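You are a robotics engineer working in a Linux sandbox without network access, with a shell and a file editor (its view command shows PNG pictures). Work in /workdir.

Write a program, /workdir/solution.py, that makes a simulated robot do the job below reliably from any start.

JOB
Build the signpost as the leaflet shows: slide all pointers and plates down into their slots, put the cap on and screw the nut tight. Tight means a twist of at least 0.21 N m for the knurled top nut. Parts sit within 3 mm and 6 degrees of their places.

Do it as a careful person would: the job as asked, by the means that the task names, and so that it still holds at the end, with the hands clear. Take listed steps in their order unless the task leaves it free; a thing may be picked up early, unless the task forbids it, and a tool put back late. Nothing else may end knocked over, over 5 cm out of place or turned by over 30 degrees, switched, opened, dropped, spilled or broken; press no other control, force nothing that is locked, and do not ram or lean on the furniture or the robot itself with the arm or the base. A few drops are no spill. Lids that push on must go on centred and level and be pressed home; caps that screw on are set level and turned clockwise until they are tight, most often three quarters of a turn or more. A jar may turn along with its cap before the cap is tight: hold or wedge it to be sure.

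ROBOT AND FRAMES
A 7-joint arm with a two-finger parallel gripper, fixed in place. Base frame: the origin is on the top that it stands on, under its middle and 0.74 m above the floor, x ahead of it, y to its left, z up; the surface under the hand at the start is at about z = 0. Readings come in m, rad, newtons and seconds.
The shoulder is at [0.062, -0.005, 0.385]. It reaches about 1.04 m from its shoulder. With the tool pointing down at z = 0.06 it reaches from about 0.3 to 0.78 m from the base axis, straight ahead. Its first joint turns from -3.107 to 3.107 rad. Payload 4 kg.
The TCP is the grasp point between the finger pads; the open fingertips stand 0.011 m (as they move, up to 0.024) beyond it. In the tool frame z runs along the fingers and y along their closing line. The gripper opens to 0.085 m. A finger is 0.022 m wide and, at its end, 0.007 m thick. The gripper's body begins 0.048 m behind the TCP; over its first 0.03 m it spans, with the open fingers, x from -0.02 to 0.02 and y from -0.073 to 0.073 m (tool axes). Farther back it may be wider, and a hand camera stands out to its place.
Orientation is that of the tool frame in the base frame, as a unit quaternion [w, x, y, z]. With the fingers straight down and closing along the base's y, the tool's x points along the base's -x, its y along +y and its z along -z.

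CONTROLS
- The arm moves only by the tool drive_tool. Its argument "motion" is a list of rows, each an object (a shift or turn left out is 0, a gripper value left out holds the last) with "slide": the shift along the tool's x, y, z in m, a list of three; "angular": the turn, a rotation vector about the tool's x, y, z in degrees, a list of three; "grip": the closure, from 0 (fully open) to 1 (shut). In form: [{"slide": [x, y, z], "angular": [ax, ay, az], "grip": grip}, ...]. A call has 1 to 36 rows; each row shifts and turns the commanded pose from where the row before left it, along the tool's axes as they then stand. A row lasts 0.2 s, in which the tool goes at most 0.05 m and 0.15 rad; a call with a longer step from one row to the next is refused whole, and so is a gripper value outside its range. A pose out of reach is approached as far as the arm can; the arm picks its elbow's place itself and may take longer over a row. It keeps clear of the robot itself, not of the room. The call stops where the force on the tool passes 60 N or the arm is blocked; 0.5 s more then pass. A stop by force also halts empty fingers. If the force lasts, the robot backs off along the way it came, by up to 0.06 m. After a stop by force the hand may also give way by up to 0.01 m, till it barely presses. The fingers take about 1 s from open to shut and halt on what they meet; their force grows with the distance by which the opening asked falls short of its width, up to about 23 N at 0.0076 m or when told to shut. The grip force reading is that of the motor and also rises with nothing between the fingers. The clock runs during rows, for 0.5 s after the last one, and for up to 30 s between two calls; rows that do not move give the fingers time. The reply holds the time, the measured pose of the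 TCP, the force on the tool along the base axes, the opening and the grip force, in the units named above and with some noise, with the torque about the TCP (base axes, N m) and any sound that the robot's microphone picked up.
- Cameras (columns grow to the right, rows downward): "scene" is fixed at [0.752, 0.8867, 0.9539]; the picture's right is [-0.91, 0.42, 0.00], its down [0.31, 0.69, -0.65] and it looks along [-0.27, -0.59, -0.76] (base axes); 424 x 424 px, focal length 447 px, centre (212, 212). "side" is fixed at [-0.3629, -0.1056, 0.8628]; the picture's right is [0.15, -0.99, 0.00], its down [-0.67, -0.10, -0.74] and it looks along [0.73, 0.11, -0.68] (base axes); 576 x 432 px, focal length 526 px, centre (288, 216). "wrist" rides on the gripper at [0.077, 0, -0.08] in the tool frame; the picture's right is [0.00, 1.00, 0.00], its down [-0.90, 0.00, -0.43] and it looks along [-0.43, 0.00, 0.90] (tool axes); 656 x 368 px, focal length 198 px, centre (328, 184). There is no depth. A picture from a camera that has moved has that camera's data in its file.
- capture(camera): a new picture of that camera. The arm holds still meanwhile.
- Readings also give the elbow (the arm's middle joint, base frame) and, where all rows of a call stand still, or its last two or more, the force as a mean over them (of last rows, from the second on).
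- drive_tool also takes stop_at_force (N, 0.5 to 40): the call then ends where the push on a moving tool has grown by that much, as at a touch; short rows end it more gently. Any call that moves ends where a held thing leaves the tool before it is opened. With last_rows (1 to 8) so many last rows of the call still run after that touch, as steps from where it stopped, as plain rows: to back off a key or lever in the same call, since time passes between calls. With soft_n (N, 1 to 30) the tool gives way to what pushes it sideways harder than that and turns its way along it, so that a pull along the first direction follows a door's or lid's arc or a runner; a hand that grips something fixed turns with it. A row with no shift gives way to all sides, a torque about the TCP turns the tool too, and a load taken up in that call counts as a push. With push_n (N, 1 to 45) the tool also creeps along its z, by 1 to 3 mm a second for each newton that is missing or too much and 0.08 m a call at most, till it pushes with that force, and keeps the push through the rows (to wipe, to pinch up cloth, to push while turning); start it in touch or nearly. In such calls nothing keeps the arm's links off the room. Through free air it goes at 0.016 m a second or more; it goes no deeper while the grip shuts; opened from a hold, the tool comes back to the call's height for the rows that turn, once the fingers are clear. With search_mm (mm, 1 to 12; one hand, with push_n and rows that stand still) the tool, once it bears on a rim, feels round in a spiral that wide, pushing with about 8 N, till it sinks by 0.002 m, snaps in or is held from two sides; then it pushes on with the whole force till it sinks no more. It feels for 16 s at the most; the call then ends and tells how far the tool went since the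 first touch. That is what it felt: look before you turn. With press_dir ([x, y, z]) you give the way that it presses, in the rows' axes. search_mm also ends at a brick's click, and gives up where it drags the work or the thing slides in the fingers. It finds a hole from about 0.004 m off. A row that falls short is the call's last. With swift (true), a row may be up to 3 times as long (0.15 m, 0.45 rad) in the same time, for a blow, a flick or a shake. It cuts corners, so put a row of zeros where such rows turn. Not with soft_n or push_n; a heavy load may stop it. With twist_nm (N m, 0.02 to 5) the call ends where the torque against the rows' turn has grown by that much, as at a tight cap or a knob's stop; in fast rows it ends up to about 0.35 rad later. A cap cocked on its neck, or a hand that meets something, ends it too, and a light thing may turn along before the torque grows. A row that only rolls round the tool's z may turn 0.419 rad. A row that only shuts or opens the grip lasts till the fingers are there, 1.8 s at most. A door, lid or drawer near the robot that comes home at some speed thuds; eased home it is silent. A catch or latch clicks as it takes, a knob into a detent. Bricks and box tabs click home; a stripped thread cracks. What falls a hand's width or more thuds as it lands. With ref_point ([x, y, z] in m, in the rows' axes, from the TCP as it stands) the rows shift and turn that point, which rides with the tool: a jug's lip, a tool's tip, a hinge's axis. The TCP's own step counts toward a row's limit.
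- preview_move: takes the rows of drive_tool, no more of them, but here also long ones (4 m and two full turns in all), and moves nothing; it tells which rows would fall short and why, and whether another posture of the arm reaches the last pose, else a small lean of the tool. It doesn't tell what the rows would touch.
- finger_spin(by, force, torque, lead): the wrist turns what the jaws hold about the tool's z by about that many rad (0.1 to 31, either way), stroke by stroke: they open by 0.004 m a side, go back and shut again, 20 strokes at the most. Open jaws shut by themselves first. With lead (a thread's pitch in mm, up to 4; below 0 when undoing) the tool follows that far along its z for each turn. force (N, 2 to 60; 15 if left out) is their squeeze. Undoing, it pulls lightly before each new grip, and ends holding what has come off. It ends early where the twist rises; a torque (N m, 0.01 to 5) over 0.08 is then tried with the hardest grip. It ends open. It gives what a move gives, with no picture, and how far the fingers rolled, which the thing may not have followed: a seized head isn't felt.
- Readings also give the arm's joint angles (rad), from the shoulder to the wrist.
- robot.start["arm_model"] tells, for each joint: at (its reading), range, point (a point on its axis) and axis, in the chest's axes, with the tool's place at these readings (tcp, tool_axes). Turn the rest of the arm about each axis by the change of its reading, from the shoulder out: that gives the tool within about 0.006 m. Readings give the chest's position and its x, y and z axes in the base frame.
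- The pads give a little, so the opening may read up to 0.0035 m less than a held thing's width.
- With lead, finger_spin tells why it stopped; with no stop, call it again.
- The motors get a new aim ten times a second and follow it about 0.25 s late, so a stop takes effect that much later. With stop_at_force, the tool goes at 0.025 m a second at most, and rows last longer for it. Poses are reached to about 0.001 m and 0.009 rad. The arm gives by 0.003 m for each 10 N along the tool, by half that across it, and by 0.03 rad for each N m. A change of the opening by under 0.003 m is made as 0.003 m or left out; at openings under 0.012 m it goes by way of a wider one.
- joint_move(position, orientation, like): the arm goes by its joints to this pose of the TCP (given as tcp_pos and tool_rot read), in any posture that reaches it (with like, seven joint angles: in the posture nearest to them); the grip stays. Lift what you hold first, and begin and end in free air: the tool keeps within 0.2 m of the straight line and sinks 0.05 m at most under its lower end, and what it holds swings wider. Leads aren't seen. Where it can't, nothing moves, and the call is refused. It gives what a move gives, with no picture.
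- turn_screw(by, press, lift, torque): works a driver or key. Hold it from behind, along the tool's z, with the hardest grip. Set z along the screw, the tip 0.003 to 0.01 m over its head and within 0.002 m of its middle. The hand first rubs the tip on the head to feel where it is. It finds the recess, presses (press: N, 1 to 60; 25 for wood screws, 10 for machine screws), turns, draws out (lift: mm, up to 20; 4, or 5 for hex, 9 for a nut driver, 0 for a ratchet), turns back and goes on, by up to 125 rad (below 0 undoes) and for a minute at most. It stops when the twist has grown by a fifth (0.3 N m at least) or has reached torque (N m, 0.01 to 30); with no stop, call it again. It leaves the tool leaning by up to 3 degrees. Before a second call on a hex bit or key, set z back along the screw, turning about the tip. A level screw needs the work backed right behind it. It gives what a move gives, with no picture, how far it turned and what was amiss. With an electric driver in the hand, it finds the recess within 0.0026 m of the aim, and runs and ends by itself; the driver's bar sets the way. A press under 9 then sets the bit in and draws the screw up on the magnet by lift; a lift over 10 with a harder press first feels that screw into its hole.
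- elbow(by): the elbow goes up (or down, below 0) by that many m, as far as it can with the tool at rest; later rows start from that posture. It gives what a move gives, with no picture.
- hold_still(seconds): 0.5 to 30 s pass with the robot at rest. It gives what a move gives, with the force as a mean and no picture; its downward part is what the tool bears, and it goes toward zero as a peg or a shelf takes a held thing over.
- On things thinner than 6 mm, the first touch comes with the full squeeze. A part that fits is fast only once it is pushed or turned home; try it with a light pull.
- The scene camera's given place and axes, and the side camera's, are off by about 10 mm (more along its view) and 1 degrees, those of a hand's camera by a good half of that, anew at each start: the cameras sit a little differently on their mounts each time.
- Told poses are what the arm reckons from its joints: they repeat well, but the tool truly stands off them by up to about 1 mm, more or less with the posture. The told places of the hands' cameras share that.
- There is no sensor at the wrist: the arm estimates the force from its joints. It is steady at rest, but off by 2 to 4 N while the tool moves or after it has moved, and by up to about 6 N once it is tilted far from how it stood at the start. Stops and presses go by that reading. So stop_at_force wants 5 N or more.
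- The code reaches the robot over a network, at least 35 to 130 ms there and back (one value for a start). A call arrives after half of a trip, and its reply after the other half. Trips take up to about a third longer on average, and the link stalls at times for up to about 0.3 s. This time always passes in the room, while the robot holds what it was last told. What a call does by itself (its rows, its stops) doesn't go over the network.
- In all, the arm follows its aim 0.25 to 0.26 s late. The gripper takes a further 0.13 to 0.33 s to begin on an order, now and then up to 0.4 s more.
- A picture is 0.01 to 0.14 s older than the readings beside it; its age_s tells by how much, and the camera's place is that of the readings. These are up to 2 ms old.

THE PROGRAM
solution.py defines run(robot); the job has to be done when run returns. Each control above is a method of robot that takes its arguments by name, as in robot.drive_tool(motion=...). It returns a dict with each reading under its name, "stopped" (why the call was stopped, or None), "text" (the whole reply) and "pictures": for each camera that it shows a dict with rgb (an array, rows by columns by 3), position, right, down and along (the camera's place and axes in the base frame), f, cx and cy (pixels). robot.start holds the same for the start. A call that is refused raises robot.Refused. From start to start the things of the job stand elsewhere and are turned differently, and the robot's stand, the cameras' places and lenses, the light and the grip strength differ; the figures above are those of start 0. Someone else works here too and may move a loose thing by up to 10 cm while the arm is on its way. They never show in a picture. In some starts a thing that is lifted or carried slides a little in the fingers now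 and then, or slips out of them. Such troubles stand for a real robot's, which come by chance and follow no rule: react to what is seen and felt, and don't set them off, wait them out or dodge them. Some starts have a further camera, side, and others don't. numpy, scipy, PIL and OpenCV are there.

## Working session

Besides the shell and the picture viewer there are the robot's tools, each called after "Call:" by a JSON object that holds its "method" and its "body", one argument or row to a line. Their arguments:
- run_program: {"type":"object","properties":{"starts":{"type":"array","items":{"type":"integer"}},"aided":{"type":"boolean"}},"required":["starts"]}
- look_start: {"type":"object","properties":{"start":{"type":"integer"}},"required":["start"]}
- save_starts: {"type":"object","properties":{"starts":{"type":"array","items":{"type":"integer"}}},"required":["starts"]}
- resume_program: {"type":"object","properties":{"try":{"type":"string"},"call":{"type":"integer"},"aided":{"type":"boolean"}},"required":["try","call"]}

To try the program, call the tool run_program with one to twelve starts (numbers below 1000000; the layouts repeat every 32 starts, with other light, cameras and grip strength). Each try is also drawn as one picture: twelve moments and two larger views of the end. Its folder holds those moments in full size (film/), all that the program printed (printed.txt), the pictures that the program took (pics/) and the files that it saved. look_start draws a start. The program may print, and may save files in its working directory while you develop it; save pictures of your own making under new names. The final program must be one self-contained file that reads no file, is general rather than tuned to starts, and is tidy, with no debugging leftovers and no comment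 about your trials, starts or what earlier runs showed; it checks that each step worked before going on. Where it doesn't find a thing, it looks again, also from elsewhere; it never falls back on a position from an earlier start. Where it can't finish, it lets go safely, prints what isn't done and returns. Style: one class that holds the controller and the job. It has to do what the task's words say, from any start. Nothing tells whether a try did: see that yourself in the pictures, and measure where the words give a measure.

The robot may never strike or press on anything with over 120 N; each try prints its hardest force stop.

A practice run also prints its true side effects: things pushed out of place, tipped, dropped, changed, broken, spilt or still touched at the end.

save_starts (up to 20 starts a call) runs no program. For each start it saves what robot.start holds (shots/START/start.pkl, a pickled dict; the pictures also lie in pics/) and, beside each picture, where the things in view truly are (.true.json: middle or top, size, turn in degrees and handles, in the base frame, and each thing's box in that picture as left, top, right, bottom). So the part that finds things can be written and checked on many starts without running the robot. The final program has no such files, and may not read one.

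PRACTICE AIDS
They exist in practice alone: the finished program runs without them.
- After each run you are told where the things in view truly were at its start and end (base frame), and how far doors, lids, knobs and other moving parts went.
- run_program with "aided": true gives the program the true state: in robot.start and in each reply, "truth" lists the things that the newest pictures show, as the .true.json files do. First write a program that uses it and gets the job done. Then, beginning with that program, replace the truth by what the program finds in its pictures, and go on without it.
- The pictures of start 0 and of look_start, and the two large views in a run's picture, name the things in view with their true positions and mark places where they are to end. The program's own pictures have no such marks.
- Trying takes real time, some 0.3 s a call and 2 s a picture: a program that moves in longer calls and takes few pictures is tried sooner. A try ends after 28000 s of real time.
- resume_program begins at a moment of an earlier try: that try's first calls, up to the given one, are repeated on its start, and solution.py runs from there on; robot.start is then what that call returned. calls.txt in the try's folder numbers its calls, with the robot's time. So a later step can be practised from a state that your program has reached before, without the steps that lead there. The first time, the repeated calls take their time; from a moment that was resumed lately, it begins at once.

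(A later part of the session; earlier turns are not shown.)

View /workdir/v.png

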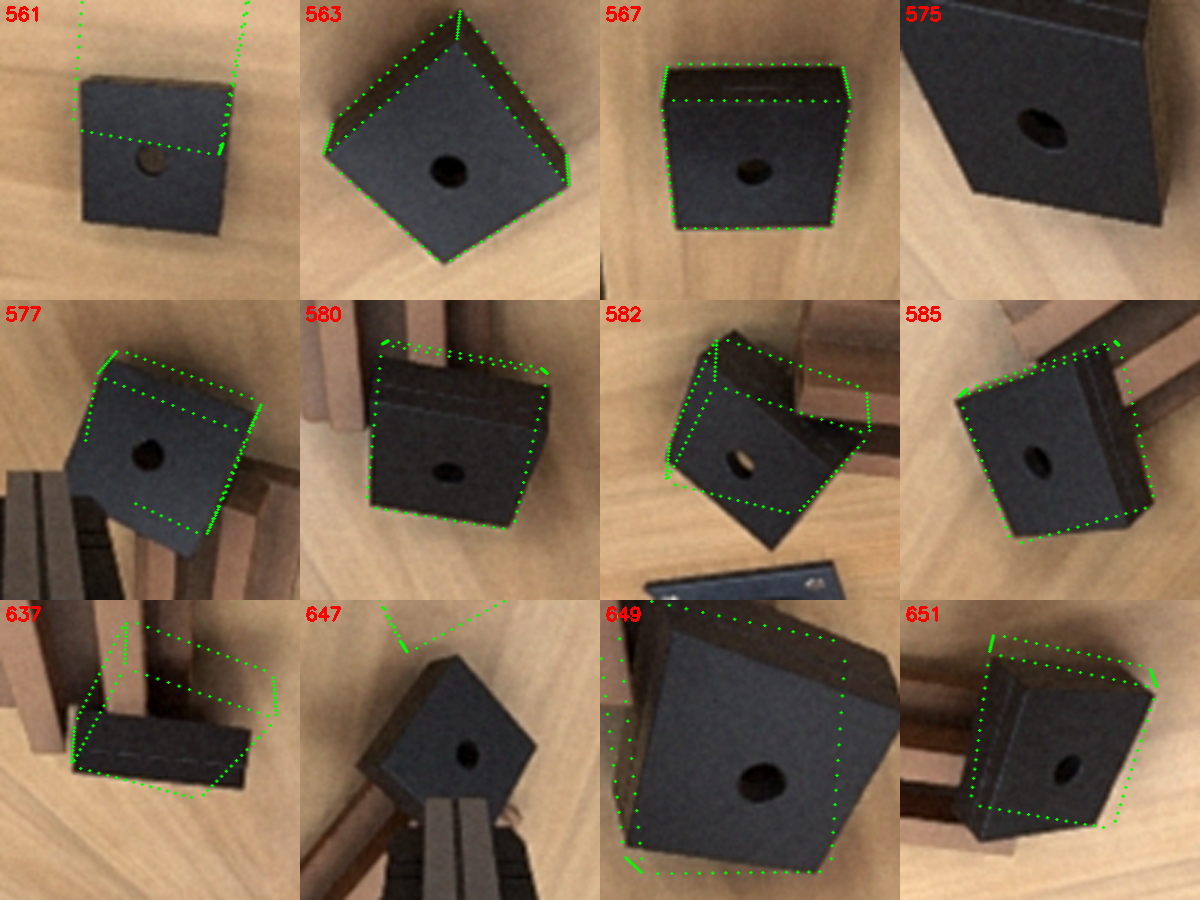

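```bash
cd /workdir && ls && wc -l src/*.py && cat src/a_geom.py src/b_things.py
```

```text
__pycache__
dev
mk.sh
nt.sh
pics
runs
sb.sh
shots
solution.py
src
src_022
src_023
src_029
src_030
src_030pre
start0
tmp
tools.py
v.png
   138 src/a_geom.py
   281 src/b_things.py
   500 src/c_vision.py
   129 src/d_arm.py
   257 src/e_ctrl.py
   256 src/f_look.py
   440 src/g_job.py
  2001 total
"""Build the signpost of the leaflet: six pointers, two plates, the cap and the nut.

The hand's camera finds the post and the parts by their colours and edges. Each part is measured from close by,
grasped, measured again between the fingers, felt into its place and then checked there. A part that lies badly is
set down and grasped anew, and one that is in the way is moved first. After a setback the step starts over.
"""
from collections import namedtuple
from contextlib import suppress
from itertools import product
from types import SimpleNamespace

import cv2
import numpy as np
from scipy.spatial import ConvexHull
from scipy.spatial.transform import Rotation

# ---------------------------------------------------------------- poses (4 x 4 matrices)

UP = np.array([0.0, 0.0, 1.0])


def shift(x=0.0, y=0.0, z=0.0):
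    pose = np.eye(4)
    pose[:3, 3] = x, y, z
    return pose


def spin(vector):
    """The turn by a rotation vector (rad)."""
    pose = np.eye(4)
    pose[:3, :3] = cv2.Rodrigues(np.asarray(vector, float))[0]
    return pose


def turn(axis, degrees):
    return spin(np.radians(degrees) * np.eye(3)['xyz'.index(axis)])


def nudge(step):
    """The pose of a small step: three shifts, then a rotation vector."""
    return shift(*step[:3]) @ spin(step[3:6])


def nudges(steps):
    poses = np.tile(np.eye(4), (len(steps), 1, 1))
    poses[:, :3, 3], poses[:, :3, :3] = steps[:, :3], Rotation.from_rotvec(steps[:, 3:]).as_matrix()
    return poses


def step_of(pose):
    return np.r_[pose[:3, 3], Rotation.from_matrix(pose[:3, :3]).as_rotvec()]


def inverse(pose):
    return np.linalg.inv(pose)


def apply(pose, points):
    return np.asarray(points, float) @ pose[:3, :3].T + pose[:3, 3]


def apply_each(poses, points):
    return points @ poses[:, :3, :3].transpose(0, 2, 1) + poses[:, None, :3, 3]


def unit(vectors):
    return vectors / np.maximum(np.linalg.norm(vectors, axis=-1, keepdims=True), 1e-12)


def frame(axes, place):
    """The pose with these three (rounded) axes at this place."""
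    u, _, vt = np.linalg.svd(np.array(axes, float).T)
    pose = shift(*place)
    pose[:3, :3] = u @ vt
    return pose


def heading(pose):
    """Where the pose's x axis points, in degrees about the vertical."""
    return np.degrees(np.arctan2(pose[1, 0], pose[0, 0]))


# ---------------------------------------------------------------- shapes (unions of convex pieces)

def prism(outline, axis, low, high):
    """An outline drawn out along an axis (0, 1, 2); all in mm. Gives its corners and edges in m."""
    rings = [np.insert(np.array(outline, float), axis, level, axis=1) / 1000 for level in (low, high)]
    edges = [(a, b) for ring in rings for a, b in zip(ring, np.roll(ring, -1, axis=0))]
    return np.vstack(rings), edges + list(zip(*rings))


def block(x0, x1, y0, y1, z0, z1):
    return prism([(x0, y0), (x1, y0), (x1, y1), (x0, y1)], 2, z0, z1)


def lathe(profile, sides=16):
    """A convex body turned about z, from (radius, z) pairs in mm."""
    angles = np.arange(sides) * 2 * np.pi / sides
    rings = [np.c_[r * np.cos(angles), r * np.sin(angles), np.full(sides, z)] / 1000 for r, z in profile]
    return np.vstack(rings), []


def edge_points(edges, spacing, most):
    """Points along edges, with the edges' directions."""
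    points, along = [np.empty((0, 3))], [np.empty((0, 3))]
    for a, b in edges:
        count = int(np.clip(np.linalg.norm(b - a) / spacing, 1, most))
        points.append(a + np.outer((np.arange(count) + 1) / (count + 1), b - a))
        along.append(np.tile(unit(b - a), (count, 1)))
    return np.vstack(points), np.vstack(along)


def lattice(xs, ys, zs):
    return np.array([(x, y, z) for x in xs for y in ys for z in zs]) / 1000


def solid(*pieces, core=None, edges=None, spacing=0.003, most=14):
    """A shape: the corners and faces of its pieces, points on those edges that can show, and points inside."""
    hulls = [np.unique(ConvexHull(corners).equations.round(7), axis=0) for corners, _ in pieces]
    size = max(map(len, hulls))
    faces = np.array([np.vstack([h, np.tile(h[0], (size - len(h), 1))]) for h in hulls])
    points, along = edge_points(edges or [e for _, own in pieces for e in own], spacing, most)
    if edges is None:
        free = ((points @ faces[..., :3].transpose(0, 2, 1) + faces[:, None, :, 3]).max(2) < 1e-5).sum(0) < 2
        points, along = points[free], along[free]
    return SimpleNamespace(corners=[c for c, _ in pieces], faces=faces, points=points, along=along, core=core)


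def blocked(shape, pose, eye, points, reach):
    """Which sight lines from the eye to the points meet the shape, within that share of their length."""
    local = inverse(pose)
    eye = apply(local, eye)
    rate = (apply(local, points) - eye) @ shape.faces[..., :3].transpose(0, 2, 1)
    height = (shape.faces[..., :3] @ eye + shape.faces[..., 3])[:, None, :]
    at = -height / np.where(np.abs(rate) < 1e-12, 1e-12, rate)
    enter = np.where(rate <= -1e-12, at, 0).max(2)
    leave = np.where(rate > -1e-12, at, np.inf).min(2)
    return ((enter < leave) & (enter < reach)).any(0)


# ---------------------------------------------------------------- the things (sizes in mm)
# Post: z up from the table, x to its right, y to its back. Pointer and plate: the origin is the
# middle of the T's back, x leads away from the post, z is up. Cap and nut: z up from the underside.

POST_TOP = 0.227
STUD_TOP = 0.247
SLOT_AT = 0.0116                # from the post's axis to the back of a T that sits in the middle of its slot
SLOT_FLOOR = 0.050
SLOT_TURN = {'right': 0, 'left': 180, 'front': -90}


def post_shape():
    slotted = [(19, -19), (19, -2.55), (15.9, -2.55), (15.9, -7.5), (11.05, -7.5), (11.05, 7.5),
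               (15.9, 7.5), (15.9, 2.55), (19, 2.55), (19, 19)]
    lines = [(slotted, degrees, POST_TOP) for degrees in SLOT_TURN.values()]
    lines += [([(19, -19), (19, 19)], 90, POST_TOP)]
    lines += [([(48, -48), (48, 48)], degrees, 0.004) for degrees in (0, 90, 180, 270)]
    edges = []
    for line, degrees, level in lines:
        corners = apply(turn('z', degrees), [(x / 1000, y / 1000, level) for x, y in line])
        edges += list(zip(corners, corners[1:]))
    return solid(block(-19, 19, -19, 19, 0, POST_TOP * 1000), block(-26, 26, -26, 26, 0, 35),
                 lathe([(4.5, POST_TOP * 1000), (4.5, STUD_TOP * 1000)], 8), edges=edges, spacing=0.002)


POST = post_shape()
POINTER_PIECES = (block(0, 3.7, -6.85, 6.85, -27.5, 27.5),
                  prism([(3.7, -27.5), (180, -27.5), (205, 0), (180, 27.5), (3.7, 27.5)], 1, -2, 2))
POINTER = solid(*POINTER_PIECES, core=np.vstack([lattice(range(6, 176, 13), [0], (-22, -14, 14, 22)),
                                                 lattice(range(6, 200, 9), [0], [0])]))
PLATE_PIECES = (block(0, 3.7, -6.85, 6.85, -41.2, 41.2), block(3.7, 8, -2, 2, -41.2, 41.2),
                block(8, 11, -32, 32, -41.2, 41.2))
PLATE = solid(*PLATE_PIECES, core=lattice([9.5], (-28, -20, 0, 20, 28), (-16, -3, 10, 23, 33, 39)))
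FINE = {'pointer': solid(*POINTER_PIECES, core=np.vstack([POINTER.core, lattice([2], (-5, 5), range(-24, 25, 6))]),
                         spacing=0.001, most=30),
        'plate': solid(*PLATE_PIECES, core=PLATE.core, spacing=0.001, most=20)}
CAP = solid(block(-22.5, 22.5, -22.5, 22.5, 0, 16), core=lattice((-18, -8, 8, 18), (-18, -8, 8, 18), (3, 13)),
            spacing=0.0015)
CAP_RIM = solid(block(-22.5, 22.5, -22.5, 22.5, 0, 16), edges=block(-19.5, 19.5, -19.5, 19.5, 0, 1)[1][:4],
                spacing=0.0015)
NUT = solid(lathe([(14.55, 0), (14.55, 18), (13.5, 20), (10.6, 22), (3, 25)], 32),
            core=lattice((-9, 0, 9), (-9, 0, 9), (8, 18)))
RACK = solid(block(-95, 95, -72, 72, 0, 12),
             *[block(x - 8, x + 8, y + side - 3.5, y + side + 3.5, 12, 28)
               for x in (-55, 55) for y in (-54, 0, 54) for side in (-6.3, 6.3)],
             core=lattice(range(-87, 88, 29), range(-65, 66, 26), [12]), spacing=0.008)
STAND = solid(block(-78, 78, -28, 28, 0, 10), block(-78, 78, -15, -7, 10, 26), block(-78, 78, 7, 15, 10, 26),
              core=lattice(range(-72, 73, 18), (-23, -11, 11, 23), [10]))
LEAFLET = solid(prism([(-96, 0), (96, 0), (40, 265)], 0, -210, 210),
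                core=np.vstack([lattice(range(-195, 196, 39), [z / 2 - 94], [z]) for z in (8, 70, 130, 200, 250)]))


def rest(middle, pose, give, headings=(0, 180)):
    """A way to lie on the table: the pose with the thing's middle over the origin, how much that may vary
    (up in mm, then about the table's x and y in degrees), and the headings to try it in."""
    return SimpleNamespace(pose=pose @ shift(*-np.array(middle) / 1000), middle=np.array(middle) / 1000,
                           sigma=np.r_[give[0] / 1000, np.radians(give[1:])], headings=headings)


# Per kind: its shape, its length and width from above (m), the heights where it shows, and its ways to lie.
Kind = namedtuple('Kind', 'shape size levels rests')
STANDING = [rest((0, 0, 0), np.eye(4), (0.1, 0.1, 0.1))]
KINDS = {
    'pointer': Kind(POINTER, (0.2, 0.025), (0.012, 0.03, 0.048),
                    [rest((102, 0, 0), shift(z=0.033), (7, 1.5, 4)),
                     rest((102, 0, 0), shift(z=0.01) @ turn('x', 90), (7, 10, 5))]),
    'plate': Kind(PLATE, (0.06, 0.02), (0.01, 0.04, 0.06, 0.08),
                  [rest((5.5, 0, 0), shift(z=0.049) @ turn('z', 90), (4, 2, 1)),
                   rest((5.5, 0, 0), shift(z=0.008) @ turn('y', -90), (4, 8, 8), range(0, 180, 30))]),
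    'cap': Kind(CAP, (0.04, 0.04), (0.008, 0.016),
                [rest((0, 0, 8), shift(z=0.009), (3, 2, 2), (0, 30, 60)),
                 rest((0, 0, 8), shift(z=0.023) @ turn('x', 90), (3, 2, 2), range(0, 180, 30))]),
    'nut': Kind(NUT, (0.025, 0.025), (0.012,),
                [rest((0, 0, 12), shift(z=0.013), (3, 0.1, 0.1), [0]),
                 rest((0, 0, 12), shift(z=0.015) @ turn('x', 90), (3, 0.1, 0.1), range(0, 360, 45)),
                 rest((0, 0, 12), shift(z=0.013) @ turn('x', 180), (3, 0.1, 0.1), [0])]),
    'rack': Kind(RACK, (0.19, 0.144), (0.012,), STANDING),
    'stand': Kind(STAND, (0.156, 0.056), (0.01, 0.02), STANDING),
    'leaflet': Kind(LEAFLET, (0.42, 0.17), (0.06, 0.12), STANDING)}
# Poses, from a part's own, in which it looks much the same: a pointer's two ends, a plate's two sides.
ALIKE = {'pointer': [shift(0.102 + x) @ turn('z', end) @ shift(-0.102)
                     for end in (0, 180) for x in (-0.024, -0.012, 0, 0.012, 0.024)],
         'plate': [np.eye(4)] + [shift(x) @ turn('z', 180) @ shift(-x) for x in (0.0055, 0.0095)]}
COLOUR_OF = {'snowflake plate': 'orange', 'house name plate': 'white', 'post cap': 'black', 'knurled top nut': 'yellow',
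             'leaflet': 'white', 'first rack': 'walnut', 'second rack': 'walnut', 'plate stand': 'walnut'}
BENCH = np.array([0.65, 0.44])  # half the table's size; the post stands in its middle
ROBOT = solid(block(-105, 120, -145, 225, 60, 103), block(-85, -15, 145, 215, 0, 900), block(5, 115, -55, 55, 0, 440),
              lathe([(110, 0), (110, 60)]))
POST_FOOT = solid(block(-50, 50, -50, 50, 0, 8))
BENCH_TOP = solid(block(-650, 650, -440, 440, -1, 0))


def kind_of(name):
    return name.split()[-1]


def shape_of(name):
    return KINDS[kind_of(name)].shape


def rest_of(name):
    """The thing's usual way to lie."""
    return KINDS[kind_of(name)].rests[0]


def colour_of(name):
    return COLOUR_OF.get(name, name.split()[0])


def turned_over(name, pose):
    middle = rest_of(name).middle
    return pose @ shift(*middle) @ turn('x', 180) @ shift(*-middle)


def middle_of(name, pose):
    return apply(pose, rest_of(name).middle)


# ---------------------------------------------------------------- the hand (tool frame)

def fingertip(opening):
    """How far the fingertips stand beyond the TCP."""
    return 0.024 - 0.057 + np.sqrt(0.057 ** 2 - (opening / 2 - 0.006) ** 2)


def hand_balls(opening):
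    """The hand as balls (x, y, z, radius); the first PAD_BALLS of them are the finger pads."""
    gap, tip, share = opening / 2, fingertip(opening), opening / 0.085
    pads = [(x, gap + r, tip - back, r) for x in (-0.008, 0, 0.008)
            for back, r in ((0.0035, 0.0035), (0.011, 0.006), (0.02, 0.006), (0.03, 0.006))]
    root, knee = np.array([gap + 0.008, tip - 0.044]), np.array([gap + 0.023, tip - 0.049])
    outer, inner = np.array([0.054 + 0.008 * share, -0.065 - 0.023 * share]), np.array([0.013, -0.078])
    links = [(x, *(a + (b - a) * s), 0.009) for a, b in ((knee, outer), (root, inner))
             for s in np.linspace(0, 1, 5) for x in (-0.009, 0.009)]
    side = np.array(pads + links + [(0, 0.02, -0.069, 0.021), (0, 0.024, -0.087, 0.02), (0.058, 0.028, -0.149, 0.022)])
    both = np.stack([side, side * [1, -1, 1, 1]], 1).reshape(-1, 4)
    return np.vstack([both, [(0, 0, -0.068, 0.021), (0, 0, -0.115, 0.041), (0, 0, -0.15, 0.042),
                             (-0.04, 0, -0.097, 0.02), (0.078, 0, -0.097, 0.02), (0.052, 0, -0.111, 0.011),
                             (0.058, 0, -0.149, 0.022)]])


PAD_BALLS = 24


def finger_outlines(opening):
    """Convex point sets that cover the fingers and the palm, as the hand's camera sees them."""
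    gap, tip = opening / 2, fingertip(opening)
    pad = [(x, y, z) for x in (-0.012, 0.012) for y in (gap - 0.001, gap + 0.014) for z in (tip + 0.001, tip - 0.04)]
    links = [(x, y, z) for x in (-0.02, 0.02) for y, z in ((gap - 0.001, tip - 0.039), (gap + 0.033, tip - 0.04),
                                                         (0.075, -0.08), (0, -0.08))]
    palm = [(x, y, z) for x in (-0.022, 0.022) for y in (0, 0.03) for z in (-0.046, -0.08)]
    return [np.array(part) * [1, side, 1] for part in (pad, links, palm) for side in (1, -1)]


def ball_grid(xs, ys, zs, radius):
    return np.insert(lattice(xs, ys, zs), 3, radius / 1000, axis=1)


# Boxes (mm) that hold each kind of thing, and balls that stand for it while it is carried.
BULK = {'post': [((-19, -19, 0), (19, 19, 227)), ((-4, -4, 227), (4, 4, 247)), ((-48, -48, 0), (48, 48, 12)),
                 ((-27, -27, 0), (27, 27, 36))],
        'pointer': [((0, -7, -27.5), (4, 7, 27.5)), ((4, -2, -27.5), (190, 2, 27.5)), ((190, -2, -15), (205, 2, 15))],
        'plate': [((0, -7, -41.2), (8, 7, 41.2)), ((8, -32, -41.2), (11, 32, 41.2))],
        'cap': [((-22.5, -22.5, 0), (22.5, 22.5, 16))],
        'nut': [((-14, -14, 0), (14, 14, 25))],
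        'rack': [((-95, -72, 0), (95, 72, 12))] + [((x - 9, y - 10, 12), (x + 9, y + 10, 28))
                                                   for x in (-55, 55) for y in (-54, 0, 54)],
        'stand': [((-78, -28, 0), (78, 28, 10)), ((-78, -15, 10), (78, 15, 26))],
        'leaflet': [((-220, z / 2 - 106, z), (220, 100, z + 68)) for z in (0, 68, 136, 204)]}
BALLS = {'pointer': np.vstack([ball_grid(range(4, 181, 16), [0], (-23.5, 0, 23.5), 4), ball_grid([201], [0], [0], 4)]),
         'plate': ball_grid([7], range(-28, 29, 14), (-37, -12, 12, 37), 4),
         'cap': ball_grid((-15, 0, 15), (-15, 0, 15), [8], 8),
         'nut': ball_grid([0], [0], [13], 13)}


# ---------------------------------------------------------------- the leaflet's steps

WORDS = {'green pointer': 'Village  30 min', 'brown pointer': 'Old Mill  20 min', 'red pointer': 'North Ridge  2 h',
         'pink pointer': 'Winter Trail  1 h', 'blue pointer': 'High Pass  3 h', 'yellow pointer': 'Lake Valley  45 min'}

STEPS = {'green pointer': ('right', 0), 'brown pointer': ('left', 0), 'red pointer': ('right', 1),
         'pink pointer': ('left', 1), 'blue pointer': ('right', 2), 'yellow pointer': ('left', 2),
         'snowflake plate': ('front', 0), 'house name plate': ('front', 1), 'post cap': None, 'knurled top nut': None}
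SURVEY_ORDER = ['leaflet', 'green pointer', 'red pointer', 'pink pointer', 'blue pointer', 'yellow pointer',
                'snowflake plate', 'house name plate', 'plate stand', 'brown pointer', 'post cap', 'knurled top nut',
                'first rack', 'second rack']
UNDERSIDE = {'pointer': -0.0275, 'plate': -0.0412, 'cap': 0, 'nut': 0}
CAP_SEAT = 0.217
NUT_SEAT = 0.233
NUT_START = 0.2405              # the nut's underside where its thread first takes
PITCH = 0.00125
TWIST = 0.26                    # N m, with a margin over the 0.21 that count as tight


def seat_of(name):
    """Where a part belongs, in the post's frame."""
    kind = kind_of(name)
    if STEPS[name] is None:
        return shift(z=CAP_SEAT if kind == 'cap' else NUT_SEAT)
    side, level = STEPS[name]
    return turn('z', SLOT_TURN[side]) @ shift(SLOT_AT, 0, SLOT_FLOOR - (2 * level + 1) * UNDERSIDE[kind])


def rise_of(name):
    """How far above its seat a part first meets the post."""
    top = {'cap': STUD_TOP - 0.010, 'nut': STUD_TOP}.get(kind_of(name), POST_TOP)
    return top - seat_of(name)[2, 3] - UNDERSIDE[kind_of(name)]


# ---------------------------------------------------------------- ways to hold the parts

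def holds_of(kind):
    """Per hold: the tool's pose in the part's frame, the width held, the opening beforehand, a cost, how far the
    hand may stay higher for the table's sake, how the shutting fingers tip the part, and whether it suits the post."""
    rows = []

    def add(pose, width, gape, cost, spare=0.0, tip=0, fits=False):
        tipped = shift(z=UNDERSIDE[kind]) @ turn('x', tip) @ shift(z=-UNDERSIDE[kind])
        for flip in (0, 180):
            rows.append((pose @ turn('z', flip), width / 1000, gape / 1000, cost, spare / 1000, tipped,
                         fits and (flip == 0 or kind in ('cap', 'nut'))))

    def at(x, z, lean):
        return shift(x / 1000, 0, z / 1000) @ turn('y', 180 + lean)

    def low_corner(width, lean):
        return 1000 * fingertip(width / 1000) * np.cos(np.radians(lean)) + 11 * abs(np.sin(np.radians(lean)))

    if kind == 'pointer':                       # by its faces, the T's sides, its long edges, or the T's flange
        for x, lean in product((32, 42, 55, 72, 90, 125, 160), range(-70, 71, 10)):
            for z in (19, 25):
                add(at(x, z, lean), 4, 26, abs(lean) / 200 + (z - 19) / 15 + max(0, x - 100) / 200, fits=x <= 90)
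            if x in (42, 90, 160) and lean > 20:
                add(turn('x', 180) @ at(x, 19, lean), 4, 26, 1)
            for tip in (-36, -26, -14, 14, 26, 36) if x in (32, 90, 160) else ():
                add(at(x, 25, lean), 4, min(20 + 1.8 * abs(tip), 85), 3 + abs(tip) / 10 + (lean / 30) ** 2, tip=tip)
        for lean, deep in product(np.arange(-80, -29, 10), (6, 13)):
            add(at(2, 16, lean) @ shift(z=-deep / 1000), 13.7, 34, 2.5 + deep / 20)
        for side, x, lean, under in product((90, -90), range(35, 176, 20), range(-45, 46, 15), (4, 8)):
            add(turn('x', side) @ at(x, low_corner(55, lean) - under, lean), 55, 70,
                1 + abs(x - 95) / 60 + abs(lean) / 45 - under / 15, spare=under - 1.5)
        for side, lean in product((90, -90), range(-60, 61, 10)):
            add(turn('x', side) @ shift(0.00185) @ turn('z', 90) @ at(0, low_corner(3.7, lean) + 1.5, lean), 3.7, 16,
                5 + abs(lean) / 20)
    elif kind == 'plate':                       # standing by its sides; lying by its sides or by the T's
        for lean, x, z in product(range(-90, 91, 10), (9.5, 15), (26, 33)):
            add(at(x, z, lean), 64, 76, abs(lean) / 200 + (x - 9.5) / 20 + (z - 26) / 20, fits=-30 < lean < 80)
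        for lean, z in product((40, 50, 60, 75, 90), (0, 20)):
            add(at(1.5 + low_corner(64, 90 - lean), z, lean), 64, 76, 1, spare=3, fits=lean < 70 and z > 0)
            add(at(7 - low_corner(14, 90 - lean), z, -lean), 14, 36, 1, spare=1)
            add(turn('x', 180) @ at(1.5 + low_corner(64, 90 - lean), z, lean), 64, 76, 1, spare=3)
    elif kind == 'cap':
        for side, lean in product((0, 90), range(-60, 61, 15)):
            pose = turn('z', side) @ at(0.12 * lean, low_corner(45, lean) + 3, lean)
            add(pose, 45, 62, abs(lean) / 45, fits=True)
            add(shift(z=0.016) @ turn('x', 180) @ pose, 45, 62, abs(lean) / 45)
    else:
        for side, lean in product(range(0, 180, 15), range(-60, 61, 15)):
            x, z = 20 * np.sin(np.radians(lean)), low_corner(30, lean)
            add(turn('z', side) @ at(x, z + 3, lean), 30, 48, abs(lean) / 45, fits=lean == 0)
            if side % 90 == 0:
                add(shift(z=0.025) @ turn('x', 180) @ turn('z', side) @ at(x, z + 5, lean), 30, 48, abs(lean) / 45)
    return Holds(*map(np.array, zip(*rows)))


Holds = namedtuple('Holds', 'grip width gape cost spare tipped fits')
HOLDS = {kind: holds_of(kind) for kind in UNDERSIDE}

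# What may become of a held part: it stays as it was grasped, it slides, or it pivots too. Each case has the spread of
# its step in the tool frame, and says how much better the pictures must match it to be believed.
SLIPS = [(np.array([x, 0.0005, z, 0.005, pivot, 0.005]), doubt)
         for x, z, pivot, doubt in ((0.001, 0.001, 0.014, 0), (0.004, 0.015, 0.02, 0.04), (0.005, 0.012, 0.2, 0.08))]

# How a part can be set down on its own, and what that costs.
STANCES = {'pointer': [(shift(-0.1, 0, 0.0275), 0), (turn('y', -90), 2.5)]
           + [(shift(-0.1, 0, 0.007) @ turn('x', side), 6) for side in (90, -90)],
           'plate': [(shift(z=0.0412) @ turn('y', 1.5), 0), (turn('y', -90), 6)],
           **{kind: [(np.eye(4), 0)] + [(shift(z=half) @ turn(axis, side), 6) for axis in 'xy' for side in (90, -90)]
              for kind, half in (('cap', 0.0225), ('nut', 0.015))}}
```

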